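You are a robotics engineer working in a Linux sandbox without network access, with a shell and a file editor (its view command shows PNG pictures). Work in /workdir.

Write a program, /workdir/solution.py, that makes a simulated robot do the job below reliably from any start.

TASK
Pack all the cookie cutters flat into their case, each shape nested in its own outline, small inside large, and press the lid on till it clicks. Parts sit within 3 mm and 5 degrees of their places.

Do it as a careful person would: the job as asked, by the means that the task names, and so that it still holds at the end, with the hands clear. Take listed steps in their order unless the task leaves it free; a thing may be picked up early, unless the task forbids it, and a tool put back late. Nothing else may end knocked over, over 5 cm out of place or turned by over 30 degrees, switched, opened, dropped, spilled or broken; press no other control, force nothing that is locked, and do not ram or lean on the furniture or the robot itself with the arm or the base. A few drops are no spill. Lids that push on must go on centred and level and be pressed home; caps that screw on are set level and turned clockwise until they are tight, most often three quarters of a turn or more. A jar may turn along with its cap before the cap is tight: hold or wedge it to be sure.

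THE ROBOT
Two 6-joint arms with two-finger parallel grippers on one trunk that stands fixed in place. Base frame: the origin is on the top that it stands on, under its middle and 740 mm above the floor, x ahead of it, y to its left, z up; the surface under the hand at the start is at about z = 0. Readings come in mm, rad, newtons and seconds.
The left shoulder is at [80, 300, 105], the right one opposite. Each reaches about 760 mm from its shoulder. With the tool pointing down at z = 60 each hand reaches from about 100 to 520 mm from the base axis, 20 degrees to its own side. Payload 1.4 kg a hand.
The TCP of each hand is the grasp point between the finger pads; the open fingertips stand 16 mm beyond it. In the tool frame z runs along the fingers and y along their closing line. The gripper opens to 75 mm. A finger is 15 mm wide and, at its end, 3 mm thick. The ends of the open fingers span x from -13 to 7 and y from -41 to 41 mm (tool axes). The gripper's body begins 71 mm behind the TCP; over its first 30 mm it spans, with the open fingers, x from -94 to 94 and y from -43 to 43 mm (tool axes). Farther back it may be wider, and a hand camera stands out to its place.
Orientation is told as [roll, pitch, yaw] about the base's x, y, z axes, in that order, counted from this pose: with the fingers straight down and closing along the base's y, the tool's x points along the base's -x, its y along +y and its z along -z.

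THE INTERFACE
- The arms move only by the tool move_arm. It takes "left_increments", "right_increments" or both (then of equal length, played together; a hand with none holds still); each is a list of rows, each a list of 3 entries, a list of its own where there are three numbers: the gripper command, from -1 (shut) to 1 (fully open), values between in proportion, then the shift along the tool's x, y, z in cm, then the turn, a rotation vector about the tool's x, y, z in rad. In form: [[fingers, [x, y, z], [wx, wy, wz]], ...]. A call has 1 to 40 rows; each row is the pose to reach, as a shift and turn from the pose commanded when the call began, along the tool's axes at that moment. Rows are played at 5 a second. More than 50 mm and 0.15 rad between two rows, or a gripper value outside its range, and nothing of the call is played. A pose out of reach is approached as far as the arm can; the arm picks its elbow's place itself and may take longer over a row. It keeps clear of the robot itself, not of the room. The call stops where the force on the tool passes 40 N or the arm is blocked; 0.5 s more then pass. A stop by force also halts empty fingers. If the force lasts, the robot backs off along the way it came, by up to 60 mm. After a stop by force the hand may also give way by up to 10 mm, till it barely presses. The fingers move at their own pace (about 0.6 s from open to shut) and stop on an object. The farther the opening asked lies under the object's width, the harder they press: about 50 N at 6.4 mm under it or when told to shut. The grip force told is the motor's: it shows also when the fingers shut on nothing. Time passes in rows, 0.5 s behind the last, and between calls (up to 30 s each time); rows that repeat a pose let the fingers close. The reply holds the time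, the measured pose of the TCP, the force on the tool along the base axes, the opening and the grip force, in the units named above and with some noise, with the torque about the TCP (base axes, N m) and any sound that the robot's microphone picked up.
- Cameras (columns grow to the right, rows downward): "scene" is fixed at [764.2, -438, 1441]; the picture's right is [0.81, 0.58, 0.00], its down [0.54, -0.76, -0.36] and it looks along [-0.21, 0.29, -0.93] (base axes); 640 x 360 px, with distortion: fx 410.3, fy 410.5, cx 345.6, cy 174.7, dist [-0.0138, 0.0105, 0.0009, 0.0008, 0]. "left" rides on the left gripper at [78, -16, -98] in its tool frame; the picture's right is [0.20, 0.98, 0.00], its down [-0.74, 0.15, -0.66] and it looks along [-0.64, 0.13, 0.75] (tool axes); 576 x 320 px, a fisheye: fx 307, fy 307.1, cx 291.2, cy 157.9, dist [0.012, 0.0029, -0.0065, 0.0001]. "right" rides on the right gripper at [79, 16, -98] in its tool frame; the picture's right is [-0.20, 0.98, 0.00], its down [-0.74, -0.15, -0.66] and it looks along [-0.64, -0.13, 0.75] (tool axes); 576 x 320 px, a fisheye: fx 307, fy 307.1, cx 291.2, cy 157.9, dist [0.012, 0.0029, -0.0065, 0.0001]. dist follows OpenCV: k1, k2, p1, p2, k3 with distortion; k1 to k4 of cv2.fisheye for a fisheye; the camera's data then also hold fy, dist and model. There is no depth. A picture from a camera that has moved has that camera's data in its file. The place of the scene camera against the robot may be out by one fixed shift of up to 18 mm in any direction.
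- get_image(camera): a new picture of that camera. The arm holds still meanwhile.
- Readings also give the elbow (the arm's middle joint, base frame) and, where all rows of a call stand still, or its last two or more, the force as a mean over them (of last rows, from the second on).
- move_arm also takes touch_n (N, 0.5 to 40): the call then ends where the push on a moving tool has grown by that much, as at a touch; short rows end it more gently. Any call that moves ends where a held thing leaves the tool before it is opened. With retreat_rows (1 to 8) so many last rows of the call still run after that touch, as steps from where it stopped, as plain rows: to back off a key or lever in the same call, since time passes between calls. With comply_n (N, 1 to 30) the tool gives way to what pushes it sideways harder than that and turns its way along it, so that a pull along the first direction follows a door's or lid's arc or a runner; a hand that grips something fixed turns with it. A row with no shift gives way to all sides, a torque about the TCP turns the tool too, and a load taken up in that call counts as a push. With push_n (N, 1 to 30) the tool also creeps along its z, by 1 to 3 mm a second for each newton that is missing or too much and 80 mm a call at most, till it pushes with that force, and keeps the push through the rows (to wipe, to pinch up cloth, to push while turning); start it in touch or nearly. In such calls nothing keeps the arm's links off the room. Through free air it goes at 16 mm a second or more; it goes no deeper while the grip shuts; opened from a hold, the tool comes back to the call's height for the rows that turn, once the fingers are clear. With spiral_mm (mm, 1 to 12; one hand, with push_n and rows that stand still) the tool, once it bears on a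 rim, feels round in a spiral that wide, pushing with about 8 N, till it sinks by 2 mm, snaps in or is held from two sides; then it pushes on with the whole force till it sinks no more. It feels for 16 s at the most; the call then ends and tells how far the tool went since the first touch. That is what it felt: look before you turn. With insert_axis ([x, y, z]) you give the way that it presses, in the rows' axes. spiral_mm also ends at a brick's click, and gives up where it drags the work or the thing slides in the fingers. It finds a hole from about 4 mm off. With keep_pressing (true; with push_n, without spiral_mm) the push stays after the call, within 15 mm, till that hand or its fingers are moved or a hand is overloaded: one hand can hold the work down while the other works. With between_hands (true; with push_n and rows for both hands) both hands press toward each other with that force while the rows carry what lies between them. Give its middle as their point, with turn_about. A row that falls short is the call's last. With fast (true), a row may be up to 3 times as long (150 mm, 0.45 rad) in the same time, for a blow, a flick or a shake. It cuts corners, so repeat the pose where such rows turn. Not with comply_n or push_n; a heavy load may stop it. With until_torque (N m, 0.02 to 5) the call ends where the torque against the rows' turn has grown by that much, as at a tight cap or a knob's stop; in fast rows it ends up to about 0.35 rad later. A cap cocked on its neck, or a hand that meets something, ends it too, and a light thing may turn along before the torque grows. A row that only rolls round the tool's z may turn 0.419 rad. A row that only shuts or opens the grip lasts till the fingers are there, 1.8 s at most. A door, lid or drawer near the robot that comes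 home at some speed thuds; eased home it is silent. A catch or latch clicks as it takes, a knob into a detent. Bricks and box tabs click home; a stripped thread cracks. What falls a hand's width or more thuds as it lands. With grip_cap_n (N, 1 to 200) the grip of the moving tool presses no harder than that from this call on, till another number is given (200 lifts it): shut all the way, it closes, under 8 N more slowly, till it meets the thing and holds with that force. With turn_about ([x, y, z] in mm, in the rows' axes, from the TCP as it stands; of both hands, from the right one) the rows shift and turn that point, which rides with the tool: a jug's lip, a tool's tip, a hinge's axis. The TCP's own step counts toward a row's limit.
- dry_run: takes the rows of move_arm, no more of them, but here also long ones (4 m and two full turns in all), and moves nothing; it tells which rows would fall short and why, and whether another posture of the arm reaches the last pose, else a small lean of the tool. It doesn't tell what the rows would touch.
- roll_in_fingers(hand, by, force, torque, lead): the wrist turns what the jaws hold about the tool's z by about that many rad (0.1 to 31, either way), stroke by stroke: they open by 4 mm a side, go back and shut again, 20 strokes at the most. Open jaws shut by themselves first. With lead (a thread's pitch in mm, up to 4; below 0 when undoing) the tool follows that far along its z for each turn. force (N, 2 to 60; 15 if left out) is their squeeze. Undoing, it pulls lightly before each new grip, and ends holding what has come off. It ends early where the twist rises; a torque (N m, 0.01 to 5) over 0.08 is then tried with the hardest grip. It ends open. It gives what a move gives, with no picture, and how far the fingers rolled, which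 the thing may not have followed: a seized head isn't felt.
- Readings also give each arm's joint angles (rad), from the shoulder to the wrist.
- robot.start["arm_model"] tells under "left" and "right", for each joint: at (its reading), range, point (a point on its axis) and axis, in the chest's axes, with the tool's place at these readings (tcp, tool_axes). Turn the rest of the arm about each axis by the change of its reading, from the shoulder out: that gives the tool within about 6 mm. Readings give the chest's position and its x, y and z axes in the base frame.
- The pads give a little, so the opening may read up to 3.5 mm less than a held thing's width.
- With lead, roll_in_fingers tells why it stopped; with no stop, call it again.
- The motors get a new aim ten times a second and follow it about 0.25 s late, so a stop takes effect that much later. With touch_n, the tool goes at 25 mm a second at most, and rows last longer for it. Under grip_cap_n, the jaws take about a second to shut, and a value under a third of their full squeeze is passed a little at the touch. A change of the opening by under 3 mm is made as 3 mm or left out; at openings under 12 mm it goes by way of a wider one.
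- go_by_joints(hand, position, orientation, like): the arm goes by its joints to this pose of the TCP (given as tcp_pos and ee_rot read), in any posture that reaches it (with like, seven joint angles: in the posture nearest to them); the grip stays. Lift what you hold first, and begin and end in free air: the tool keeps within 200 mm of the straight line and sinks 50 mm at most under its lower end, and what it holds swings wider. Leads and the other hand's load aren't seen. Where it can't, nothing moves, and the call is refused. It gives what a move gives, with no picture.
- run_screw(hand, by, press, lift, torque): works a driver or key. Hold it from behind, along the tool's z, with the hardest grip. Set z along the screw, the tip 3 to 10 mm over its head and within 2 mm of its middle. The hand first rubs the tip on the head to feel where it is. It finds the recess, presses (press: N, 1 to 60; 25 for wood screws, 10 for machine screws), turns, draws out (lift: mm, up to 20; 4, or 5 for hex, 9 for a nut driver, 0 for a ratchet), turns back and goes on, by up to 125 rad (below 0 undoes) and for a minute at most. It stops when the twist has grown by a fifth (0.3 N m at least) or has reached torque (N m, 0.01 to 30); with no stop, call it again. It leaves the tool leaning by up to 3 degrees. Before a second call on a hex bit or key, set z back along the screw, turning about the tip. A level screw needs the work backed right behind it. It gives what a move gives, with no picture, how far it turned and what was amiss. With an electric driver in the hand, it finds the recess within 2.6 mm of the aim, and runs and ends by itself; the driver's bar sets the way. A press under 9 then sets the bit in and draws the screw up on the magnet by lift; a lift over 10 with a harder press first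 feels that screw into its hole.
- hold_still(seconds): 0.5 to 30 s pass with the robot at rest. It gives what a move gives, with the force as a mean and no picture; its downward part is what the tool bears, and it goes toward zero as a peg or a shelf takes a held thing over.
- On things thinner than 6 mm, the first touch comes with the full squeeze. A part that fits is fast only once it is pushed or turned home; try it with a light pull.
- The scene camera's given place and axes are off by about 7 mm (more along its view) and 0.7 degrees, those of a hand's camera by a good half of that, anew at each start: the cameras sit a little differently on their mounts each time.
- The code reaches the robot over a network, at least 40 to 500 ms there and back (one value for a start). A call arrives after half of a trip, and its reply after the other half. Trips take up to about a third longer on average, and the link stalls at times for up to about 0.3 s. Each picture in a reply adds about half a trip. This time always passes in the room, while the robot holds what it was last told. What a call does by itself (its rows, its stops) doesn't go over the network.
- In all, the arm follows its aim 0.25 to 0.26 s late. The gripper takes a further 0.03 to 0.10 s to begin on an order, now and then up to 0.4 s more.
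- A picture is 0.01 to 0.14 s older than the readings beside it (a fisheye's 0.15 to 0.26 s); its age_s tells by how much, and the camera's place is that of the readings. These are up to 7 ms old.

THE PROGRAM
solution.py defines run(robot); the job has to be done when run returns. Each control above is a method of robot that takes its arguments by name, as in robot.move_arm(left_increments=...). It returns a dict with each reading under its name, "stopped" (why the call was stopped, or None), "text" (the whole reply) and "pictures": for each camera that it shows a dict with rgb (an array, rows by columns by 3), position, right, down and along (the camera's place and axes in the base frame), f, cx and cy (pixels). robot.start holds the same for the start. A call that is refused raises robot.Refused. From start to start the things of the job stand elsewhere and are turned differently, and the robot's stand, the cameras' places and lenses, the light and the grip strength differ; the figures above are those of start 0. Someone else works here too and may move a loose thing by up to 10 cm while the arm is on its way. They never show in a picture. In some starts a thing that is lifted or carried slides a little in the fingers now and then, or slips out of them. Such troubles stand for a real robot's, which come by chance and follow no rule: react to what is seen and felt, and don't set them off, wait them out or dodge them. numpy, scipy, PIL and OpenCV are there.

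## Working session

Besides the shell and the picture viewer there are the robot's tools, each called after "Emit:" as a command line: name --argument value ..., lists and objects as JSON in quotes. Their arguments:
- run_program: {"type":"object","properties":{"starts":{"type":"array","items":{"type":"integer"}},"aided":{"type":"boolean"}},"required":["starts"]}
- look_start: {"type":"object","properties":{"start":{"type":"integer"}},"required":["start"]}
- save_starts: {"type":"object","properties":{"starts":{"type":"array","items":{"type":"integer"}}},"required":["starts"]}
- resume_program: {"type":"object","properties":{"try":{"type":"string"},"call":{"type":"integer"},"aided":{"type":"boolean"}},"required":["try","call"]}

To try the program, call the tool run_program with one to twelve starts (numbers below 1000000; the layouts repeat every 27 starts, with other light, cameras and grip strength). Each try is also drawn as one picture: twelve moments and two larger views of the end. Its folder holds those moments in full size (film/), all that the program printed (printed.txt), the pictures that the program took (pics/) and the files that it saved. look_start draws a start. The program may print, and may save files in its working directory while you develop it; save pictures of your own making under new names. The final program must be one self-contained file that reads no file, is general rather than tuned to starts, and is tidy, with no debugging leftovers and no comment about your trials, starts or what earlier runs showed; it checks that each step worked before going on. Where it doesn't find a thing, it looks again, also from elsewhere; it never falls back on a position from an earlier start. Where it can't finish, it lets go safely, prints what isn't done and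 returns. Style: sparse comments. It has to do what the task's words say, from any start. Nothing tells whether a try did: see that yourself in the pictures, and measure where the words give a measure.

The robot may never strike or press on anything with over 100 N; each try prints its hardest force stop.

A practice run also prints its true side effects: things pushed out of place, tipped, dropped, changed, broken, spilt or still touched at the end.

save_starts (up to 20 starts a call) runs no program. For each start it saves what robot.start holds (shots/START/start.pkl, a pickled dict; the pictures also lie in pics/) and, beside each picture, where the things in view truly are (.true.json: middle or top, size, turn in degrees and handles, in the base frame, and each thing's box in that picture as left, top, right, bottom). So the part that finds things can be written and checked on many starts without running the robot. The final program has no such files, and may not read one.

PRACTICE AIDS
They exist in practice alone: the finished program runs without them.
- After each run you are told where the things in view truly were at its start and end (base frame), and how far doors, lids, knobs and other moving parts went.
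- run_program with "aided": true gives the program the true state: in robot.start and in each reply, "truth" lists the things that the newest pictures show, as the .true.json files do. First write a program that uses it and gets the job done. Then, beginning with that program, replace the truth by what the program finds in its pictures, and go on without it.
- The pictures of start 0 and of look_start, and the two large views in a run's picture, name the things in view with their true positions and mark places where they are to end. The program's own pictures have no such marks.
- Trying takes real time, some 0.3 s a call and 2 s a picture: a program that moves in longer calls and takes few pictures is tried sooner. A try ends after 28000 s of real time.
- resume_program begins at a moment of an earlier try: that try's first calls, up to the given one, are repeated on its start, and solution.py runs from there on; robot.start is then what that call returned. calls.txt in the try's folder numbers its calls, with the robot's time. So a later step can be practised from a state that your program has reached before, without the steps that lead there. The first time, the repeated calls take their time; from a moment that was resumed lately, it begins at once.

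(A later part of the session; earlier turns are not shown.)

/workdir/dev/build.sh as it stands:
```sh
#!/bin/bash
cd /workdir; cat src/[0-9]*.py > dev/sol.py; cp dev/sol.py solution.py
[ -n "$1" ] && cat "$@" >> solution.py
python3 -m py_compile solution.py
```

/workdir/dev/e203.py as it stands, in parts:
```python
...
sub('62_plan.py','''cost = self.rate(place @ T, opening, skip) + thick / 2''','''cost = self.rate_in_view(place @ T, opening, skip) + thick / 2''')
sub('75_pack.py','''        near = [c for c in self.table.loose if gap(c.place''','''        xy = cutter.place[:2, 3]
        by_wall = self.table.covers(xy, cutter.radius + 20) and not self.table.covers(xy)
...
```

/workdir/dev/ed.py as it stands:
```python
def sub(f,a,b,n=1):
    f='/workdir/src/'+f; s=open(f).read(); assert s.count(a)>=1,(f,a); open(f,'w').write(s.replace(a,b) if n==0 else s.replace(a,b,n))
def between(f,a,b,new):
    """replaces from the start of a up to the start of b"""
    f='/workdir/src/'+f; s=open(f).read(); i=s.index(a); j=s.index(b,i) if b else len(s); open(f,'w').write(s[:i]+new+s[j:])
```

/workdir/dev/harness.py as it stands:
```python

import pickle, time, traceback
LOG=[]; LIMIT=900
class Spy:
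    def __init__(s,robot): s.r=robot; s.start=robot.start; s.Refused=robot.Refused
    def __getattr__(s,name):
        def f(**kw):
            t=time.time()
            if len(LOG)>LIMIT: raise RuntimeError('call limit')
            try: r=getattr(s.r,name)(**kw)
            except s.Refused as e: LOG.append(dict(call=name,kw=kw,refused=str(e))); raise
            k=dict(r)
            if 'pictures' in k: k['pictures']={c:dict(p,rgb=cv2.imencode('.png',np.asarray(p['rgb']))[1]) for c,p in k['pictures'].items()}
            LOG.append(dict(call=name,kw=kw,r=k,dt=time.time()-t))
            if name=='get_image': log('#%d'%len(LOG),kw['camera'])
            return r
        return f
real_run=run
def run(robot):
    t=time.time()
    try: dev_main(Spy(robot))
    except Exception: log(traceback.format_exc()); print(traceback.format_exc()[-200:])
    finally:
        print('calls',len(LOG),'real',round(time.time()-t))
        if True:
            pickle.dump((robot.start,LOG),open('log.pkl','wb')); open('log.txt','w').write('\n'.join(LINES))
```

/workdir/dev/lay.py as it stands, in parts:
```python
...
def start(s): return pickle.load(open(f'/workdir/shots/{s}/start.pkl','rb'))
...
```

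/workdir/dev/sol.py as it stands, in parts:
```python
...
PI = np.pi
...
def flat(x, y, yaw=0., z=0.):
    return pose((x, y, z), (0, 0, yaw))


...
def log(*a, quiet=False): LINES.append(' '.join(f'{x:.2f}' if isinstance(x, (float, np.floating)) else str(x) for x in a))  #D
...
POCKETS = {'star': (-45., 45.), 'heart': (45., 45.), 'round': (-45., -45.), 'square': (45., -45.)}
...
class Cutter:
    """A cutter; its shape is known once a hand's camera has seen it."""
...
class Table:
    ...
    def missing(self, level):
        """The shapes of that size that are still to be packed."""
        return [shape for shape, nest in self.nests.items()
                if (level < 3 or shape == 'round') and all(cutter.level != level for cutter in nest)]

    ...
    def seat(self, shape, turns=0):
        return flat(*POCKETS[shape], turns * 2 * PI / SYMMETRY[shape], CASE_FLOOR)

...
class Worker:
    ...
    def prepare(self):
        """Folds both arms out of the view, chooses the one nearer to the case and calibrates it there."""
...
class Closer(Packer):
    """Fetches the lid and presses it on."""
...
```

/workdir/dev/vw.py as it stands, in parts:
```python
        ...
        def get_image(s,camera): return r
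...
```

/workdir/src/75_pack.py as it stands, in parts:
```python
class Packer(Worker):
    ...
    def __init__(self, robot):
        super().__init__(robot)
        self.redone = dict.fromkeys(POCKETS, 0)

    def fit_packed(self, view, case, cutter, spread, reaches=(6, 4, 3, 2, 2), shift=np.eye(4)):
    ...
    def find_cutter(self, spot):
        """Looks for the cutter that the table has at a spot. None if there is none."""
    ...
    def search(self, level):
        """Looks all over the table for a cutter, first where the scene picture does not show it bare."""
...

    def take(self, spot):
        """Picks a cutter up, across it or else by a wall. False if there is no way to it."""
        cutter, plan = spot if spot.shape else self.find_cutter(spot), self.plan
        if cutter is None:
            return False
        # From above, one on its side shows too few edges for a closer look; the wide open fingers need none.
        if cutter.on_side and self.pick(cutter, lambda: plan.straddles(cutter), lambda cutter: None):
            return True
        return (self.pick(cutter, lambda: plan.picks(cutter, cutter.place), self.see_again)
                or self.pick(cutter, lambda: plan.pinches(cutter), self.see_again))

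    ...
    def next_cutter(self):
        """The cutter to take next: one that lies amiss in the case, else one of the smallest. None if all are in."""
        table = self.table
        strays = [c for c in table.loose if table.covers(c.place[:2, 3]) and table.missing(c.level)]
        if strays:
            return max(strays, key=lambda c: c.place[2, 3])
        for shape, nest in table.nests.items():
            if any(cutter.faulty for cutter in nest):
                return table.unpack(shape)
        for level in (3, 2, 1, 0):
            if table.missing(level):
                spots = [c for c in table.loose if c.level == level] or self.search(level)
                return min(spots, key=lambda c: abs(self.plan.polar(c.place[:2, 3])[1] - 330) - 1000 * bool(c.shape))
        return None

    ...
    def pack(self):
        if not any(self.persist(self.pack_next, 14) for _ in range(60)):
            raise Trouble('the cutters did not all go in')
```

```bash
cd /workdir && cp dev/final_082.py solution.py; for f in runs/087*/log.txt; do echo "== $f"; grep -E 'LIDAT|PRE|take|TROUBLE' $f | cut -c1-150; done
```

```text
== runs/087_start26/log.txt
LIDAT [ 805.5 -183.6] 754.59 [([809.0, -181.0], 135.0)]
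PRE 26 q2 0.56 share 0.73 59 read [-1.2  1.1  7.1] seen [-1.9  0.8  7.2]
take lid 26 26.00 [ 6.2 -5.5  0.1]
LIDAT [ 804.9 -184.7] 753.84 [([808.0, -181.0], 135.0)]
PRE 26 q2 0.57 share 0.74 61 read [-1.3  0.8  7.5] seen [-0.4  2.7  8.4]
take lid 26 27.10 [ 5.9 -5.2 -1.1]
LIDAT [ 801.8 -184.8] 750.76 [([807.0, -181.0], 135.0)]
PRE 26 q2 0.61 share 0.77 62 read [-1.2  1.2  6.6] seen [-0.9  1.8  7.7]
take lid 26 26.00 [ 6.3 -4.6  1.6]
LIDAT [ 786.  -139.6] 743.59 [([777.0, -117.0], 133.0)]
PRE 31 q2 0.63 share 0.79 122 read [0.8 1.3 6.6] seen [-3.8 -6.8  8.7]
take lid 31 31.50 [ 6.2 -2.1 -1.7]
LIDAT [ 767.6 -120.6] 730.06 [([776.0, -116.0], 133.0)]
PRE 31 q2 0.62 share 0.77 123 read [ 0.6 -0.   7.1] seen [3.8 1.7 2.9]
take lid 31 31.30 [ 6.5 -2.7 -2. ]
LIDAT [ 766.5 -123.2] 728.39 [([775.0, -118.0], 133.0)]
PRE 31 q2 0.66 share 0.79 126 read [-0.2 -0.3  6.1] seen [3.9 2.  1.5]
take lid 31 31.30 [ 6.2 -3.4 -0.1]
LIDAT [ 765.1 -126. ] 726.36 [([774.0, -120.0], 132.0)]
PRE 31 q2 0.66 share 0.81 133 read [ 0.7 -1.3  6.9] seen [5.2 1.5 2. ]
take lid 31 31.30 [ 5.6 -3.5 -2. ]
LIDAT [ 763.9 -128. ] 724.69 [([773.0, -121.0], 132.0)]
PRE 31 q2 0.65 share 0.79 127 read [-0.2  0.1  8. ] seen [4.2 2.8 2.9]
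take lid 31 31.30 [ 8.  -4.6 -0.5]
LIDAT [ 762.9 -130.5] 723.14 [([772.0, -123.0], 132.0)]
PRE 31 q2 0.69 share 0.77 127 read [-0.2  1.1  5.6] seen [6.5 7.4 0.4]
take lid 31 31.50 [ 5.2 -1.8 -2.7]
LIDAT [ 761.9 -130.7] 722.12 [([771.0, -123.0], 132.0)]
PRE 31 q2 0.64 share 0.82 133 read [-4.4  1.3  5.8] seen [-2.3  1.3  3.8]
take lid 31 29.80 [ 7.  -4.   3.1]
== runs/087_start39/log.txt
LIDAT [ 792.1 -153. ] 746.71 [([798.0, -156.0], 43.0)]
PRE 28 q2 0.54 share 0.69 94 read [-1.5 -0.6  8.5] seen [ 0.4 -1.4  5.1]
take lid 28 29.40 [ 8.  -5.4 -1.8]
LIDAT [ 789.4 -155.1] 743.70 [([798.0, -156.0], 43.0)]
PRE 28 q2 0.57 share 0.70 100 read [-1.   0.8  7.4] seen [ 1.5 -0.2  3.3]
take lid 28 29.40 [ 7.2 -4.4  0.5]
LIDAT [ 790. -161.] 743.09 [([797.0, -156.0], 43.0)]
PRE 28 q2 0.60 share 0.68 96 read [-0.2  0.4  7.3] seen [3.5 0.5 2.6]
take lid 28 29.70 [ 7.6 -4.5  0.1]
LIDAT [ 785.4 -161.2] 738.55 [([795.0, -157.0], 43.0)]
PRE 31 q2 0.59 share 0.80 123 read [-0.7  0.8  1.6] seen [ 1.2 -2.  -2.5]
take lid 31 31.30 [ 1.3 -0.7 -1.7]
LIDAT [ 784.3 -161.8] 737.32 [([795.0, -156.0], 43.0)]
PRE 31 q2 0.58 share 0.78 124 read [ 1.7 -0.7  4.6] seen [ 8.7  3.6 -2.9]
take lid 31 31.60 [ 5.7 -4.5 -2.6]
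LIDAT [ 785.5 -162.1] 738.52 [([797.0, -155.0], 43.0)]
PRE 31 q2 0.53 share 0.76 121 read [0.1 1.1 0.3] seen [ 6.3  3.7 -7. ]
take lid 31 31.60 [ 2.2  1.3 -1.7]
LIDAT [ 785.7 -162.4] 738.62 [([796.0, -155.0], 43.0)]
PRE 31 q2 0.56 share 0.80 120 read [ 0.5 -0.9  2.8] seen [-1.9 -8.7  1.4]
take lid 31 31.30 [ 1.5 -2.  -3. ]
LIDAT [ 784.7 -164.5] 737.27 [([796.0, -155.0], 43.0)]
PRE 31 q2 0.58 share 0.78 122 read [-0.8 -0.4  0.6] seen [ 3.   0.5 -4.2]
take lid 31 31.30 [ 1.8 -2.5  2.7]
LIDAT [ 785.1 -164.7] 737.61 [([796.0, -156.0], 43.0)]
PRE 31 q2 0.61 share 0.78 122 read [ 0.2 -0.3 -1.3] seen [ 4.1  0.6 -6.7]
take lid 31 31.10 [-0.6  0.9  1.3]
LIDAT [ 785.3 -165.9] 737.63 [([796.0, -156.0], 43.0)]
PRE 31 q2 0.52 share 0.77 122 read [-1.   1.2  1.6] seen [ 6.2  4.  -6.4]
take lid 31 31.30 [ 3.9  0.5 -5. ]
LIDAT [ 784.3 -166.9] 736.45 [([795.0, -157.0], 43.0)]
== runs/087_start469/log.txt
LIDAT [ 815.2 -276.5] 755.56 [([791.0, -276.0], 71.0)]
PRE 26 q2 0.53 share 0.64 39 read [-2.   1.2  3.1] seen [-10.5  -3.5  13.8]
take lid 26 25.60 [ 2.  -4.2  3.6]
LIDAT [ 813.6 -278.1] 753.95 [([790.0, -277.0], 71.0)]
PRE 26 q2 0.53 share 0.47 41 read [-3.4  2.2  5.2] seen [ 4.7  5.  -0.3]
take lid 26 26.30 [ 1.5 -6.3 -2.3]
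LIDAT [ 812.9 -278.6] 753.19 [([790.0, -277.0], 71.0)]
PRE 26 q2 0.55 share 0.70 59 read [-1.8  1.1  5.5] seen [3.  0.1 0.6]
take lid 26 23.80 [ 4.7 -7.6  3.2]
LIDAT [ 812.7 -278.1] 753.04 [([790.0, -278.0], 71.0)]
PRE 26 q2 0.52 share 0.65 37 read [-1.   1.5  5.5] seen [-15.4  -5.2  22.7]
take lid 26 25.60 [ 2.3 -5.1 -4.1]
LIDAT [ 812.1 -277.9] 752.44 [([790.0, -278.0], 71.0)]
PRE 26 q2 0.50 share 0.69 40 read [-2.8  2.6  7.4] seen [-16.   -2.5  25.9]
take lid 26 26.30 [ 2.7 -8.3 -1.1]
LIDAT [ 811.6 -277.9] 751.94 [([790.0, -278.0], 71.0)]
PRE 26 q2 0.53 share 0.66 39 read [-2.2  2.8  4.2] seen [-10.8  -1.   16. ]
take lid 26 25.60 [ 3.8 -8.7 13.4]
LIDAT [ 812.  -277.8] 752.32 [([790.0, -278.0], 71.0)]
PRE 26 q2 0.54 share 0.69 37 read [-0.8  1.1  4.4] seen [-16.9  -3.6  28.1]
take lid 26 26.60 [ 1.9 -5.6  2.2]
LIDAT [ 811.6 -277.5] 751.91 [([790.0, -278.0], 71.0)]
PRE 26 q2 0.51 share 0.66 40 read [-1.9  3.1  6.3] seen [-10.1  -1.4  16.7]
take lid 26 26.60 [ 4.2 -8.6  4.6]
LIDAT [ 811.3 -277.8] 751.66 [([790.0, -278.0], 71.0)]
PRE 26 q2 0.43 share 0.62 36 read [-3.1  2.5 10.6] seen [-10.9  -1.1  21.5]
take lid 26 25.90 [  4.2 -11.4   2.9]
LIDAT [ 811.6 -278.5] 751.86 [([790.0, -279.0], 71.0)]
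PRE 26 q2 0.52 share 0.48 41 read [-3.1  0.2  6.6] seen [ 2.2 -0.3  1.8]
take lid 26 25.20 [ 1.9 -7.7 -2.9]
```

```bash
cd /workdir && cd dev && python3 - <<'E'
from ed import *
sub('75_pack.py',"        self.redone = dict.fromkeys(POCKETS, 0)\n","        self.redone, self.searches = dict.fromkeys(POCKETS, 0), 0\n")
sub('75_pack.py','''    def take(self, spot):
''','''    def hiding(self, level):
        """Larger cutters that may have carried a missing one off inside them; none each third time, for a search."""
        table, self.searches = self.table, self.searches + 1
        return [c for c in table.loose if c.level < level and c.shape in table.missing(level) and self.searches % 3]

    def take(self, spot):
''')
sub('75_pack.py',"if c.level == level] or self.search(level)","if c.level == level] or self.hiding(level) or self.search(level)")
E
cat > m23.py <<'E'
LIMIT=420
def dev_main(robot):
    robot.start["pictures"]["scene"]=robot.get_image(camera="scene")["pictures"]["scene"]
    P=Closer(robot)
    for shape in POCKETS:
        P.table.nests[shape]=[Cutter(l,P.table.seat(shape),shape) for l in ((3,2) if shape=='round' else (2,1,0))]
    P.table.case=flat(438,-198,-PI/4); P.table.trust['case']=.68
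    P.prepare()
    for c in list(P.table.loose):
        if c.level==0: log('RED',P.find_cutter(c))
    P.table.loose=[c for c in P.table.loose if c.level==0]
    P.pack()
    print('done')
E
cd ..; dev/build.sh dev/harness.py dev/m23.py; python3 - <<'E'
import glob
P=sorted(glob.glob('runs/082_start462/pics/*.png'),key=lambda f:int(f.split('/')[-1].split('_')[0]))
P=[p.split('/')[-1] for p in P if not p.split('/')[-1].startswith('000')]
C=[l.split() for l in open('runs/082_start462/calls.txt') if 'get_image' in l]
print([(p,c[0]) for p,c in zip(P,C) if 755<int(p.split('_')[0])<792])
E
awk 'length>120' src/75_pack.py | grep -v '#D'
```

```text
[('760_right.png', '710'), ('764_right.png', '714'), ('768_right.png', '718'), ('772_right.png', '722'), ('776_scene.png', '726'), ('780_right.png', '730'), ('784_right.png', '734'), ('788_right.png', '738'), ('789_scene.png', '739')]
```

```bash
cd /workdir; ls; ls dev | tail -40; cat dev/m23.py; diff -r src src_bak_082; wc -l solution.py dev/final_082.py
```

```text
__pycache__
dev
pics
runs
sets
shots
solution.py
src
src_bak_016
src_bak_024
src_bak_027
src_bak_028
src_bak_038
src_bak_041
src_bak_042
src_bak_044
src_bak_047
src_bak_052
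src_bak_060
src_bak_068
src_bak_072
src_bak_073
src_bak_076
src_bak_077
src_bak_082
start0
t59.py
t6.py
t60.py
t61.py
t62.py
t63.py
t7.py
t70.py
t8.py
t80.py
t81.py
t82.py
t83.py
t84.py
t9.py
t90.py
t91.py
t92.py
t93.py
t94.py
t95.py
t96.py
t97.py
t98.py
t99.py
t_kin.py
t_plan.py
t_top.py
t_vis.py
thaw.py
tilts.py
tip.py
tl.py
tr.py
tv.py
vis0.py
vw.py
white
x.py
zoom.py
LIMIT=420
def dev_main(robot):
    robot.start["pictures"]["scene"]=robot.get_image(camera="scene")["pictures"]["scene"]
    P=Closer(robot)
    for shape in POCKETS:
        P.table.nests[shape]=[Cutter(l,P.table.seat(shape),shape) for l in ((3,2) if shape=='round' else (2,1,0))]
    P.table.case=flat(438,-198,-PI/4); P.table.trust['case']=.68
    P.prepare()
    for c in list(P.table.loose):
        if c.level==0: log('RED',P.find_cutter(c))
    P.table.loose=[c for c in P.table.loose if c.level==0]
    P.pack()
    print('done')
diff -r src/75_pack.py src_bak_082/75_pack.py
6c6
<         self.redone, self.searches = dict.fromkeys(POCKETS, 0), 0
---
>         self.redone = dict.fromkeys(POCKETS, 0)
235,239d234
<     def hiding(self, level):
<         """Larger cutters that may have carried a missing one off inside them; none each third time, for a search."""
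<         table, self.searches = self.table, self.searches + 1
<         return [c for c in table.loose if c.level < level and c.shape in table.missing(level) and self.searches % 3]
< 
285c280
<                 spots = [c for c in table.loose if c.level == level] or self.hiding(level) or self.search(level)
---
>                 spots = [c for c in table.loose if c.level == level] or self.search(level)
  2684 solution.py
  2594 dev/final_082.py
  5278 total
```

Emit:
resume_program --try "082_start462" --call 726 --aided true

```text
start 462: the program ran to its end; ended at 1569 s after 421 calls; force stops 0; side effects: none; picture: runs/088_start462/film.png
truly, at the start (base frame, mm): large star cutter middle [362.0, 130.0, 11.0], turned 155.0 degrees; medium star cutter middle [127.0, -39.0, 11.0], turned -95.0 degrees; small star cutter middle [327.0, -364.0, 11.0], turned 94.0 degrees; large heart cutter middle [425.0, -616.0, 11.0], turned -151.0 degrees; medium heart cutter middle [245.0, -151.0, 11.0], turned -132.0 degrees; small heart cutter middle [498.0, -462.0, 11.0], turned -113.0 degrees; large round cutter middle [788.0, -521.0, 11.0], turned 0.0 degrees; medium round cutter middle [206.0, -248.0, 11.0], turned -38.0 degrees; small round cutter middle [753.0, -373.0, 11.0], turned -32.0 degrees; tiny round cutter middle [228.0, -63.0, 11.0], turned -61.0 degrees; large square cutter middle [278.0, -294.0, 11.0], turned 119.0 degrees; medium square cutter middle [425.0, 10.0, 11.0], turned -146.0 degrees; small square cutter middle [485.0, -52.0, 11.0], turned -9.0 degrees; cutter case lid middle [807.0, -121.0, 21.0], turned 89.0 degrees; cookie cutter case middle [438.0, -198.0, 18.0], turned -45.0 degrees
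truly, at the end (base frame, mm): large star cutter middle [436.0, -135.0, 19.0], turned 100.0 degrees; medium star cutter middle [437.0, -134.0, 19.0], turned 100.0 degrees; small star cutter middle [438.0, -136.0, 19.0], turned 171.0 degrees; large heart cutter middle [501.0, -198.0, 19.0], turned -44.0 degrees; medium heart cutter middle [502.0, -198.0, 19.0], turned -44.0 degrees; small heart cutter middle [504.0, -197.0, 19.0], turned -45.0 degrees; large round cutter middle [323.0, -26.0, 16.0], turned -1.0 degrees; medium round cutter middle [322.0, -27.0, 11.0], turned -1.0 degrees; small round cutter middle [380.0, -197.0, 19.0], turned -61.0 degrees; tiny round cutter middle [379.0, -197.0, 19.0], turned -110.0 degrees; large square cutter middle [438.0, -262.0, 19.0], turned 44.0 degrees; medium square cutter middle [439.0, -261.0, 19.0], turned -135.0 degrees; small square cutter middle [439.0, -261.0, 19.0], turned -135.0 degrees; cutter case lid middle [807.0, -121.0, 21.0], turned 89.0 degrees; cookie cutter case middle [438.0, -198.0, 18.0], turned -45.0 degrees
Trying again: a medium cutter was not found.
Trying again: the fingers missed the medium round cutter.
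Trying again: the fingers missed the medium round cutter.
Trying again: the fingers missed the medium round cutter.
Trying again: the fingers missed the medium round cutter.
Trying again: the medium round cutter is not where it was.
Trying again: the fingers missed the medium round cutter.
Trying again: the fingers missed the medium round cutter.
^^^^^^^^^^^^^^^^^^^^^^^^
  File "solution.py", line 2654, in f
    if len(LOG)>LIMIT: raise RuntimeError('call limit')
                       ^^^^^^^^^^^^^^^^^^^^^^^^^^^^^^^^
RuntimeError: call limit

calls 421 real 639
```

```bash
cd /workdir; ls runs/088_start462 | head; wc -l runs/088_start462/log.txt; grep -v "^move_arm\|^get_image" runs/088_start462/log.txt | cut -c1-220 | head -120
```

```text
calls.txt
film
film.png
log.pkl
log.txt
pics
printed.txt
solution.py
618 runs/088_start462/log.txt
#1 scene
survey  [0. 0.]
follow [-7.1  2.1 -0.7  2.4 -3.3 -4.8] [ 0  1  1 -1  1 -1]
follow [ 0.9  3.9 -2.8 -1.9  7.1 -3.3] [-1  1 -1 -1  1  1]
#6 scene
survey  [0. 0.]
follow [ 1.  -5.6 -6.9  7.7  8.4  1.8] [ 1 -1 -1 -1  1  1]
follow [-2.3  1.1 -3.1  9.8 -2.7  7.1] [ 1  1 -1 -1  1 -1]
#12 right
tip 0.99 [7.8 5.3] True [ 3.2 -3.1  1. ]
tip 1.02 [-8.4  0.7] True [ 7.4 -0.3 -4.9]
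case 0.71 275 [  2.1  -2.7   0.5  -6.4  17.1 -47.6]
follow [-1.  -3.6  5.5 -2.   0.6 -5.3] [ 1  1 -1 -1 -1  1]
#16 right
tip 0.99 [-0.1 -1.2] True [ 7.2 -0.3 -5. ]
tip 0.81 [-1.4 -7.2] False [ 7.2 -0.3 -5. ]
case 0.77 253 [-1.8  0.2 -0.8  4.7  3.   1. ]
follow [-0.9  6.5 -8.3  6.1  1.3 -5.2] [-1  1 -1  1 -1  1]
#21 right
tip 0.72 [-0.4  0.6] False [ 7.2 -0.3 -5. ]
tip 0.71 [ 0.4 -0.4] False [ 7.2 -0.3 -5. ]
case 0.74 237 [  0.3   1.6  -2.   -2.9 -10.    1.1]
follow [-6.4 -3.8 -4.   3.3  9.   2. ] [-1 -1  1  1  1 -1]
#25 scene
survey  [0. 0.]
SHIFT [ 1.8 -3.3] 0.61 [-13.2 -24.3]
#26 scene
survey 1 [ 1.8 -3.3]
follow [  6.7  -4.9   7.1   3.9 -15.1  -8.4] [ 1  1  1  0 -1  0]
#30 scene
survey 1 [ 1.8 -3.3]
follow [-4.8  0.6 -0.   8.5  1.1 -2.3] [-1  1 -1 -1  1 -1]
#34 right
tip 1.04 [-0.1 -0.3] True [ 6.8 -0.4 -4.9]
tip 0.97 [-0.6 -0.7] True [ 6.8 -0.2 -5.2]
spot 1 [ 439.8 -201.3] 0.00 round 0.35 41
spot 1 [ 439.8 -201.3] 13.00 round 0.33 38
#35 scene
survey 1 [ 1.8 -3.3]
follow [-1.4  2.6  5.8 -7.7 -8.4 -5.9] [ 1  1 -1  1  0  1]
#39 right
tip 0.81 [0.3 0.4] False [ 6.8 -0.2 -5.2]
tip 1.00 [-0.4 -0.9] True [ 6.6 -0.1 -5.5]
spot 1 [327. -18.] 0.00 round 0.36 45
follow [-0.5 -3.4  2.9 -2.8 -0.9  2. ] [ 1  0 -1  1  1 -1]
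#43 right
tip 1.05 [0.4 0.8] True [ 6.8 -0.2 -5.4]
tip 1.01 [-0.4 -0.6] True [ 6.8 -0.1 -5.6]
spot 1 [327. -18.] 0.00 round 0.34 43
follow [ 5.9  2.1  0.9 -2.7 -1.3  5.8] [-1 -1  1 -1  0  1]
#47 right
tip 0.99 [0.3 0.7] True [ 7.  -0.2 -5.5]
tip 1.03 [-0.1 -0.3] True [ 6.9 -0.2 -5.6]
spot 1 [327. -18.] 0.00 round 0.52 33
spot 1 [327. -18.] 13.00 round 0.50 31
PHANTOM medium yellow cutter [327. -18.]
#48 scene
survey  [ 1.8 -3.3]
follow [ 2.7  6.3 -7.1  2.4  6.4  4.1] [-1 -1  1 -1  0 -1]
#52 right
tip 1.05 [-0.1  0.3] True [ 7.  -0.1 -5.5]
tip 0.93 [-0.1 -0.4] True [ 6.9 -0.1 -5.5]
spot 1 [ 439.8 -201.3] 0.00 round 0.36 40
spot 1 [ 439.8 -201.3] 13.00 round 0.27 31
#53 scene
survey  [ 1.8 -3.3]
follow [ 2.5 -3.7  7.7 -5.   5.7 -3.3] [-1  1 -1  1 -1 -1]
#57 right
tip 1.03 [0.1 0.2] True [ 7.  -0.1 -5.5]
tip 0.89 [0.4 0.2] False [ 7.  -0.1 -5.5]
spot 1 [ 450. -204.] 0.00 round 0.36 41
spot 1 [ 450. -204.] 13.00 round 0.40 46
#58 scene
survey  [ 1.8 -3.3]
follow [-0.  -1.   3.8  2.2  1.7 -5.2] [-1  1 -1 -1 -1 -1]
#62 right
tip 1.03 [-0.2  0.4] True [ 7.  -0.1 -5.4]
tip 1.16 [ 0.4 -0. ] True [ 7.  -0.2 -5.3]
spot 1 [ 798. -204.] 0.00 round 0.27 31
spot 1 [ 798. -204.] 13.00 round 0.14 16
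#63 scene
survey  [ 1.8 -3.3]
follow [-1.8 -7.7  2.1 -3.8 -3.4  2.8] [ 1 -1  1  1  1  1]
#67 right
tip 1.02 [ 0.1 -0.2] True [ 6.9 -0.2 -5.4]
tip 1.03 [-0.4 -0.4] True [ 6.9 -0.1 -5.5]
spot 1 [ 276. -204.] 0.00 round 0.28 31
spot 1 [ 276. -204.] 13.00 round 0.29 33
#68 scene
survey  [ 1.8 -3.3]
follow [-2.1  5.  -9.8  3.7 -4.9  7.2] [ 1  1 -1  1  1  1]
#72 right
tip 1.04 [0.1 0.3] True [ 7.  -0.1 -5.4]
tip 1.02 [-0.2 -0.4] True [ 6.9 -0.1 -5.5]
spot 1 [450. -30.] 0.00 round 0.15 8
spot 1 [450. -30.] 13.00 round 0.18 9
#73 scene
survey  [ 1.8 -3.3]
follow [ 3.5 -0.6 -1.3  0.6 -3.1  2.9] [ 1  1 -1 -1 -1  1]
#77 right
tip 0.95 [0.1 0.3] True [ 7.  -0.1 -5.5]
tip 0.74 [4.6 5.4] False [ 7.  -0.1 -5.5]
spot 1 [102. 318.] 0.00 None 0 0
#78 scene
survey  [ 1.8 -3.3]
follow [-1.7  2.4  3.6 -2.1 -2.3 -0.4] [-1 -1  1  1  1  1]
#82 right
tip 1.05 [ 0.1 -0.2] True [ 7.  -0.1 -5.5]
tip 1.02 [-0.1 -0.4] True [ 6.9 -0.1 -5.5]
spot 1 [ 102. -204.] 0.00 None 0 0
#83 scene
survey  [ 1.8 -3.3]
follow [ 3.4 -2.7  2.4 -0.3  2.4 -1.1] [-1  1 -1 -1 -1 -1]
#87 right
tip 1.05 [0.2 0.3] True [ 7.  -0.1 -5.5]
tip 1.05 [-0.2 -0.4] True [ 6.9 -0.1 -5.6]
spot 1 [276. -30.] 0.00 round 0.50 68
#88 scene
survey  [ 1.8 -3.3]
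follow [ 0.9  0.9 -1.7 -0.1  0.5  2.5] [-1 -1  1  1 -1  1]
```

View /workdir/runs/088_start462/film.png

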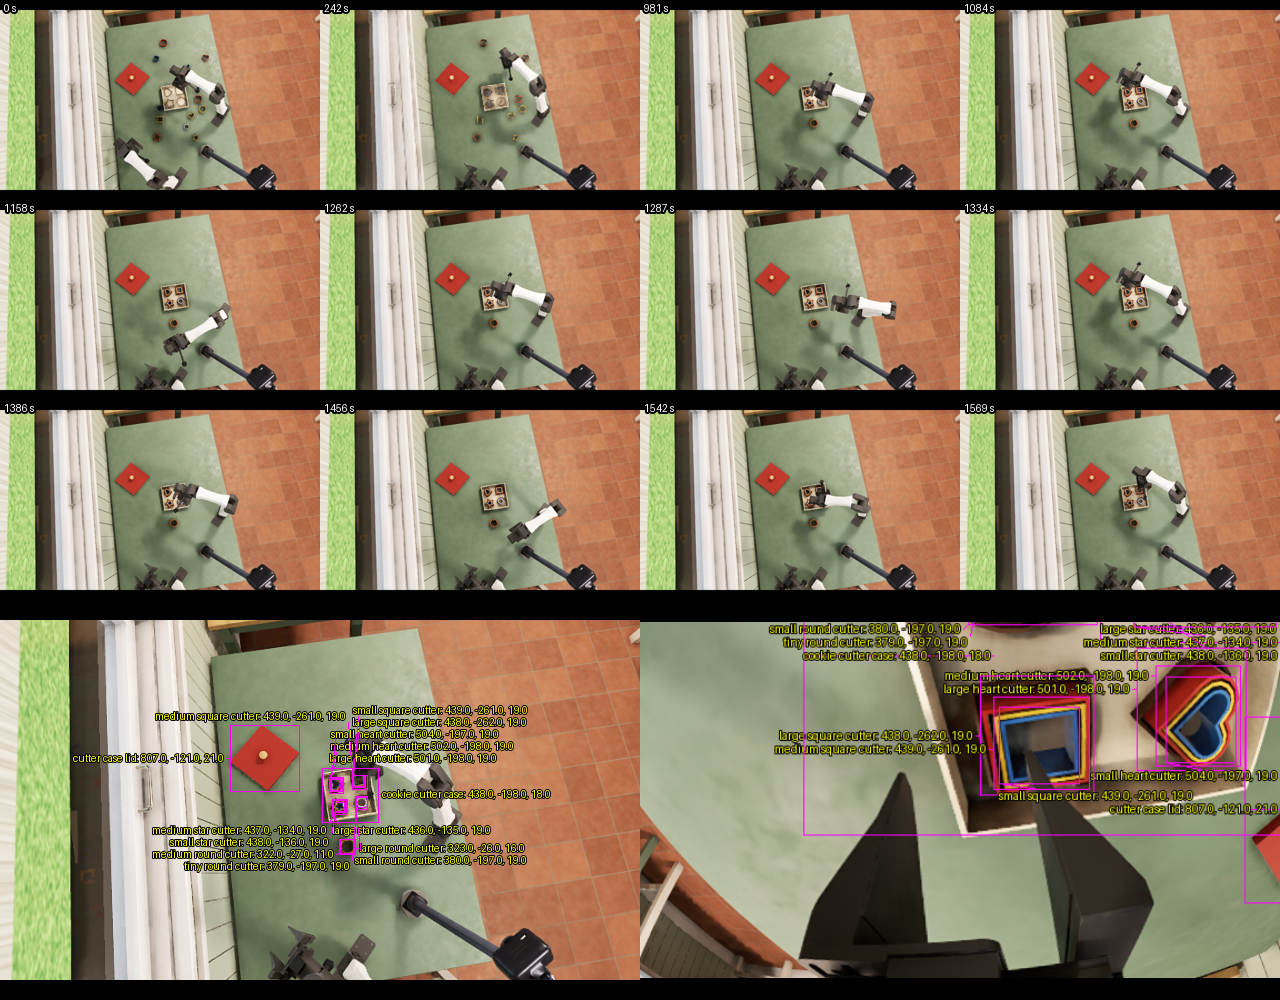

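```bash
cd /workdir; cat src/75_pack.py
```

```text
class Packer(Worker):
    """Packs the cutters from the smallest on, each larger one lowered over those in its pocket."""

    def __init__(self, robot):
        super().__init__(robot)
        self.redone, self.searches = dict.fromkeys(POCKETS, 0), 0

    def fit_packed(self, view, case, cutter, spread, reaches=(6, 4, 3, 2, 2), shift=np.eye(4)):
        others = [(c.body, case @ c.place) for c in self.table.nests[cutter.shape] if c is not cutter]
        others += self.load_in_view() + [(case_body(), case)]
        return view.fit(cutter.body, case @ cutter.place @ shift, spread, reaches, others)

    def seek_packed(self, view, case, cutter):
        """Fits a cutter that lies flat in its pocket, but may have been pushed."""
        spread = (3, 3, .3, .008, .008, .08)
        fit = self.fit_packed(view, case, cutter, spread)
        shifts = [flat(*xy) for xy in np.r_[circle(4, 6), circle(8, 10)]] + [flat(0, 0, .2), flat(0, 0, -.2)]
        if not fit.good(.72):
            fit = best_fit([fit] + [self.fit_packed(view, case, cutter, spread, shift=T) for T in shifts], 20)
        return fit

    def see_inner(self, view, case, cutter):
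        """Measures a packed cutter that the held one partly hides, the more so the lower it is."""
        high = (inv(case) @ self.sight)[2, 3] > CASE_FLOOR + HEIGHT + 9
        spread = (2, 2, .3, .008, .008, .05)
        fit = self.seek_packed(view, case, cutter) if high else self.fit_packed(view, case, cutter, spread)
        steady = self.fit_packed(view, case, cutter, (.1, .1, .1, .002, .002, .002), (2, 2))
        log('  nest', cutter.level, high, fit.share, steady.share, fit.count, twist(inv(self.table.seat(cutter.shape)) @ inv(case) @ fit.place) * [1, 1, 1, 1e3, 1e3, 1e3], quiet=True)  #D
        if fit.good(min(max(steady.share + .17, .5), .75), 20):
            cutter.place = levelled(inv(case) @ fit.place, CASE_FLOOR)
        elif high and not steady.good(.3, 10):
            raise Trouble(f'the {cutter} does not show in its pocket')

    def see_pocket(self, seat, over_nest):
        """Where the held cutter has to go: on its seat, or else round the one that stands there."""
        view, cutter, before = self.look(), self.held, self.table.case
        case = self.see_case(view)
        self.see_held(view, case)
        if case is None or gap(before, self.table.case)[0] > 20:
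            raise Trouble('the case is not where it was')
        if over_nest:
            inner = self.table.nests[cutter.shape][-1]
            self.see_inner(view, case, inner)
            turn = wrap(yaw_of(inner.place) - yaw_of(seat), 2 * PI / SYMMETRY[cutter.shape])
            seat = flat(*inner.place[:2, 3], yaw_of(seat) + turn, CASE_FLOOR)
        goal = self.arm.camera() @ case @ seat
        if cutter.shape == 'round':
            goal = goal @ flat(0, 0, yaw_of(inv(goal) @ self.arm.tool() @ self.grasp))
        return goal

    def line_up(self, seat, over_nest, height):
        """Holds the cutter a little above a height, such that the shoulder lowers it onto its goal there."""
        arm, cutter = self.arm, self.held
        lean = np.interp(self.plan.polar(arm.tool()[:2, 3])[1], (170, 300), (.02, .035))
        tolerance = np.array([.55, .55, 2.2, lean, lean, 1 if cutter.shape == 'round' else .022])
        threaded = bool(self.table.nests[cutter.shape]) and not over_nest
        for attempt in range(9):
            goal = raised(self.see_pocket(seat, over_nest), height)
            rise, *turn = arm.miss(self.grasp, goal)[2:5]
            cocked = threaded and norm(turn) > .09
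            stop = arm.swung(goal, max(rise + 1, 4.5) if cocked else np.clip(rise, 4.5, 6))
            miss = arm.miss(self.grasp, stop)
            log('line up', height, rise, miss * [1, 1, 1, 1e3, 1e3, 1e3], norm(miss / tolerance))  #D
            if norm(miss / tolerance / [1, 1, 1.5, 2, 2, 1]) < 1.15 + .15 * attempt and not cocked:
                return goal
            if self.plan.rate(goal @ inv(self.grasp), arm.width, [cutter.shape], 0) == np.inf:
                raise Trouble(f'the {cutter} sits too badly in the fingers')
            if rise < 2.5:
                arm.sink(self.grasp, stop)
            if attempt % 3 == 2:
                arm.anchor()
            if not threaded and (norm(miss[:2]) > 5 or miss[2] > 8 or norm(miss[3:]) > .08):
                self.move([arm.angles(raised(stop, 4) @ inv(self.grasp))], step=8)
            arm.trim(self.grasp, stop, tolerance, 4 + int(max(miss[2], 0) / 6))
        raise Trouble(f'the {cutter} could not be lined up')

    def pass_rim(self, seat, over_nest, rim):
        """Lowers the held cutter past a rim of that height."""
        arm = self.arm
        for _ in range(4):
            goal = self.line_up(seat, over_nest, rim - 1)
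            arm.sink(self.grasp, raised(goal, -min(5.5, rim - 1.5)))
            miss = arm.miss(self.grasp, self.see_pocket(seat, over_nest))
            log('passed', rim, miss * [1, 1, 1, 1e3, 1e3, 1e3])  #D
            if miss[2] + 20 * norm(miss[3:5]) < max(rim - 2, 4) and norm(miss[:2]) < 2.5:
                return
            aside = arm.miss(self.grasp, goal)
            if norm(aside[:2]) > 2 and self.table.nests[self.held.shape]:  # it would hook the inner one on its way up
                arm.trim(self.grasp, raised(goal, aside[2] + 1), np.array([1, 1, 2, .05, .05, 1]), 2)
            arm.sink(self.grasp, raised(goal, 5))
            if over_nest and miss[2] < rim + 2:
                self.move([arm.angles(raised(goal, 25) @ inv(self.grasp))], step=8)
        raise Trouble(f'the {self.held} does not go in')

    def centre_nest(self, seat, rim):
        """Steers the held cutter past its seat, so that its wall pushes a stray one inside it to the middle."""
        cutter = self.held
        inner = max(self.table.nests[cutter.shape], key=lambda c: norm((c.place - seat)[:2, 3]))
        off = (inner.place - seat)[:2, 3]
        if norm(off) > 1.7:
            play = (NEST_STEP - WALL) * (inner.level - cutter.level)
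            log('SHEPHERD', str(inner), off)  #D
            self.line_up(flat(*-unit(off) * (play - .7)) @ seat, False, rim - 1)
            inner.place = flat(*-off + .7 * unit(off)) @ inner.place

    def settle(self, seat):
        """Takes the held cutter down to the floor of its pocket."""
        arm, nest = self.arm, self.table.nests[self.held.shape]
        rim = CASE_RIDGE - CASE_FLOOR if self.held.level == 0 else 2.5
        if nest:
            self.pass_rim(seat, True, HEIGHT)
        try:
            if nest:  # pushed high up, the inner ones would tip and jam
                arm.sink(self.grasp, raised(self.table.case @ seat, rim + 4), plumb=True)
                log('slid', arm.miss(self.grasp, self.table.case @ seat) * [1, 1, 1, 1e3, 1e3, 1e3])  #D
                self.centre_nest(seat, rim)
            self.pass_rim(seat, False, rim)
        except Trouble:
            miss = arm.miss(self.grasp, self.table.case @ seat)
            log('LOW trouble', miss)  #D
            aside, over = (6, 18) if nest else (3, 12)
            if arm.width < self.held_width - 12 or norm(miss[:2]) > aside or miss[2] > over:
                raise
            arm.sink(self.grasp, self.table.case @ seat, plumb=True)

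    def insert(self):
        """Sets the held cutter into its pocket. False if this grip does not allow it."""
        arm, plan, table, cutter = self.arm, self.plan, self.table, self.held
        if arm is not self.main or not table.due(cutter) or tilt_of(self.grasp @ DOWN) > .63 or arm.width < 15:
            return False
        seats = [table.seat(cutter.shape, k) for k in range(SYMMETRY[cutter.shape])]
        costs = [plan.rate_fine(table.case @ seat @ inv(self.grasp), arm.width + 14, [cutter.shape]) for seat in seats]
        for seat in (seats[k] for k in np.argsort(costs)[:8] if costs[k] < np.inf):
            goal = arm.angles(table.case @ seat @ inv(self.grasp))
            path = self.way_to(plan.lifted(goal, HEIGHT + 15), [goal])
            if path:
                break
            plan.shunned.append(self.goal)
        else:
            return False
        self.travel(path)
        self.settle(seat)
        cutter.place = levelled(inv(table.case) @ arm.tool() @ self.grasp, CASE_FLOOR)
        table.nests[cutter.shape].append(cutter)
        self.let_go()
        self.check_nest(cutter.shape, at_hand=True)
        return True

    def off_seat(self, cutter):
        """A packed cutter's distance from its seat in mm, and its turn or lean in degrees."""
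        off = inv(self.table.seat(cutter.shape)) @ cutter.place
        turn = wrap(yaw_of(off), 2 * PI / SYMMETRY[cutter.shape]) * (cutter.shape != 'round')
        return norm(off[:3, 3]), np.degrees(max(abs(turn), tilt_of(off), abs(off[2, 3]) / 30))

    def measure_nest(self, view, case, nest):
        """How far each cutter of a nest is off its seat; nan for those that do not show."""
        outer, off = nest[-1], np.full((len(nest), 2), np.nan)
        lying, free = self.seek_packed(view, case, outer), self.fit_packed(view, case, outer, (4, 4, 4, .1, .1, .1))
        log('CHECK', str(outer), lying.share, free.share, twist(inv(case @ self.table.seat(outer.shape)) @ lying.place)[:2], twist(inv(case @ self.table.seat(outer.shape)) @ free.place)[:5] * [1, 1, 1, 1e3, 1e3])  #D
        if lying.good(max(.62, free.share - .12)):
            outer.place = levelled(inv(case) @ lying.place, CASE_FLOOR)
            off[-1] = self.off_seat(outer)
        elif free.good(.75):
            outer.place = inv(case) @ free.place
            off[-1] = self.off_seat(outer)
        for k, cutter in reversed(list(enumerate(nest[:-1]))):
            fit = self.fit_packed(view, case, cutter, (1.5, 1.5, .3, .008, .008, .03), (4, 3, 2, 2))
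            if fit.good(.6, 20):
                cutter.place = levelled(inv(case) @ fit.place, CASE_FLOOR)
                off[k] = self.off_seat(cutter)
        log('  inner', off.ravel())  #D
        return off

    def check_nest(self, shape, at_hand=False):
        """Looks at a nest, from more sides if in doubt, and marks a cutter that has to be set in anew."""
        table, nest, sights = self.table, self.table.nests[shape], []
        limit = np.minimum(np.array([2.15, 3.8]) * (1 + .1 * self.redone[shape]), (2.9, 4.8))
        if nest[-1].level > 0:  # the next larger cutter will centre this nest
            limit[0] = 4.5
        for attempt in range(-at_hand, 4):
            target = apply(table.case @ table.seat(shape), HEIGHT * UP)
            view = self.go_and_look(target, attempt) if attempt >= 0 else self.look()
            case = self.see_case(view)
            if case is None:
                self.find_case()
                continue
            off = self.measure_nest(view, case, nest)
            if np.isfinite(off[-1]).all():
                sights.append(off)
                bad = np.ma.median(np.ma.masked_invalid(sights), axis=0).filled(0) > limit
                unseen = nest[-1].level == 0 and np.isnan(sights).all(0).any()
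                if len(sights) == 3 or not (bad.any() or unseen):
                    break
        if sights and not bad.any():
            return
        self.redone[shape] += 1
        if not sights:
            cutter = table.unpack(shape)
            trouble, cutter.shape = Trouble(f'the {cutter} does not show in its pocket'), None
            raise trouble
        nest[np.argmax(bad[:, 1]) if bad[:, 1].any() else -1].faulty = True
        raise Trouble(f'the {nest[np.argmax(bad.any(1))]} is not on its seat')

    def find_cutter(self, spot):
        """Looks for the cutter that the table has at a spot. None if there is none."""
        near = spot.place[:2, 3]
        for attempt in range(3):
            view = self.go_and_look(np.r_[near, HEIGHT / 2], attempt + self.setbacks)
            cutter = self.spot_cutter(view, spot.level, near, 40 + 40 * attempt)
            if cutter:
                self.table.remove(spot)
                return cutter
        log('PHANTOM', str(spot), near)  #D
        self.table.remove(spot)
        self.table.empty_spots.append(spot)
        self.survey()
        return None

    def search(self, level):
        """Looks all over the table for a cutter, first where the scene picture does not show it bare."""
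        table = self.table
        unknown = cv2.blur(np.float32(table.top.top & ~table.top.bare), (61, 61))
        targets = [xy for xy in GRID[::58, ::58].reshape(-1, 2)
                   if table.overhang[cell(xy)] < 30 and self.plan.polar(xy)[1] < 780 and xy[0] > 0]
        for xy in [table.case[:2, 3]] + sorted(targets, key=lambda xy: -unknown[cell(xy)]):
            view = self.go_and_look(np.r_[xy, HEIGHT / 2], len(self.plan.shunned), heights=(150, 200))
            self.spot_cutter(view, level, xy, 130)
            self.survey()
            spots = [c for c in table.loose if c.level == level]
            if spots:
                return spots
        table.empty_spots.clear()
        raise Trouble(f'a {SIZES[level]} cutter was not found')

    def hiding(self, level):
        """Larger cutters that may have carried a missing one off inside them; none each third time, for a search."""
        table, self.searches = self.table, self.searches + 1
        return [c for c in table.loose if c.level < level and c.shape in table.missing(level) and self.searches % 3]

    def take(self, spot):
        """Picks a cutter up, across it or else by a wall. False if there is no way to it."""
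        cutter, plan = spot if spot.shape else self.find_cutter(spot), self.plan
        if cutter is None:
            return False
        # From above, one on its side shows too few edges for a closer look; the wide open fingers need none.
        if cutter.on_side and self.pick(cutter, lambda: plan.straddles(cutter), lambda cutter: None):
            return True
        return (self.pick(cutter, lambda: plan.picks(cutter, cutter.place), self.see_again)
                or self.pick(cutter, lambda: plan.pinches(cutter), self.see_again))

    def fetch(self, spot):
        """Takes a cutter or one that is in its way, with the other arm if need be."""
        cutter = spot if spot.shape else self.find_cutter(spot)
        if cutter is None:
            return
        xy = cutter.place[:2, 3]
        by_wall = self.table.covers(xy, cutter.radius + 20) and not self.table.covers(xy)
        if by_wall and self.setbacks > 5 and self.shove(cutter):
            return
        near = [c for c in self.table.loose if gap(c.place, cutter.place)[0] < c.radius + cutter.radius + 25]
        near.sort(key=lambda c: c.level)
        around = [c for c in near if c.level < cutter.level and norm((c.place - cutter.place)[:2, 3]) < 15]
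        if any(self.take(c) for c in dict.fromkeys(around + [cutter] + near) if c in self.table.loose):
            return
        if self.nearer_to_idle(cutter):
            self.change_arms()
            if self.take(cutter):
                return
        if self.setbacks and not self.table.covers(xy) and self.shove(cutter):
            return
        trouble, cutter.shape = Trouble(f'there is no clear way to the {cutter}'), None
        raise trouble

    def next_cutter(self):
        """The cutter to take next: one that lies amiss in the case, else one of the smallest. None if all are in."""
        table = self.table
        strays = [c for c in table.loose if table.covers(c.place[:2, 3]) and table.missing(c.level)]
        if strays:
            return max(strays, key=lambda c: c.place[2, 3])
        for shape, nest in table.nests.items():
            if any(cutter.faulty for cutter in nest):
                return table.unpack(shape)
        for level in (3, 2, 1, 0):
            if table.missing(level):
                spots = [c for c in table.loose if c.level == level] or self.hiding(level) or self.search(level)
                return min(spots, key=lambda c: abs(self.plan.polar(c.place[:2, 3])[1] - 330) - 1000 * bool(c.shape))
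        return None

    def stow(self):
        """Packs the held cutter, or else stands it aside for a better grip."""
        cutter, plan = self.held, self.plan
        self.attempts += 1
        if self.attempts > 1:
            self.find_case()
        if self.attempts > 2 or not self.insert():
            self.set_aside(lambda place: any(grip.cost < 50 for grip in plan.picks(cutter, place)))
            if self.attempts > 1 and self.table.nests[cutter.shape]:
                self.check_nest(cutter.shape)
        self.survey()

    def pack_next(self):
        """Packs one more cutter. True once all are in and have been looked over."""
        if self.held is None:
            if self.arm is not self.main:
                self.change_arms()
            cutter = self.next_cutter()
            if cutter is None:
                for shape in POCKETS:
                    self.check_nest(shape)
                return True
            self.fetch(cutter)
        if self.held is not None:
            self.stow()
        return False

    def pack(self):
        if not any(self.persist(self.pack_next, 14) for _ in range(60)):
            raise Trouble('the cutters did not all go in')
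```

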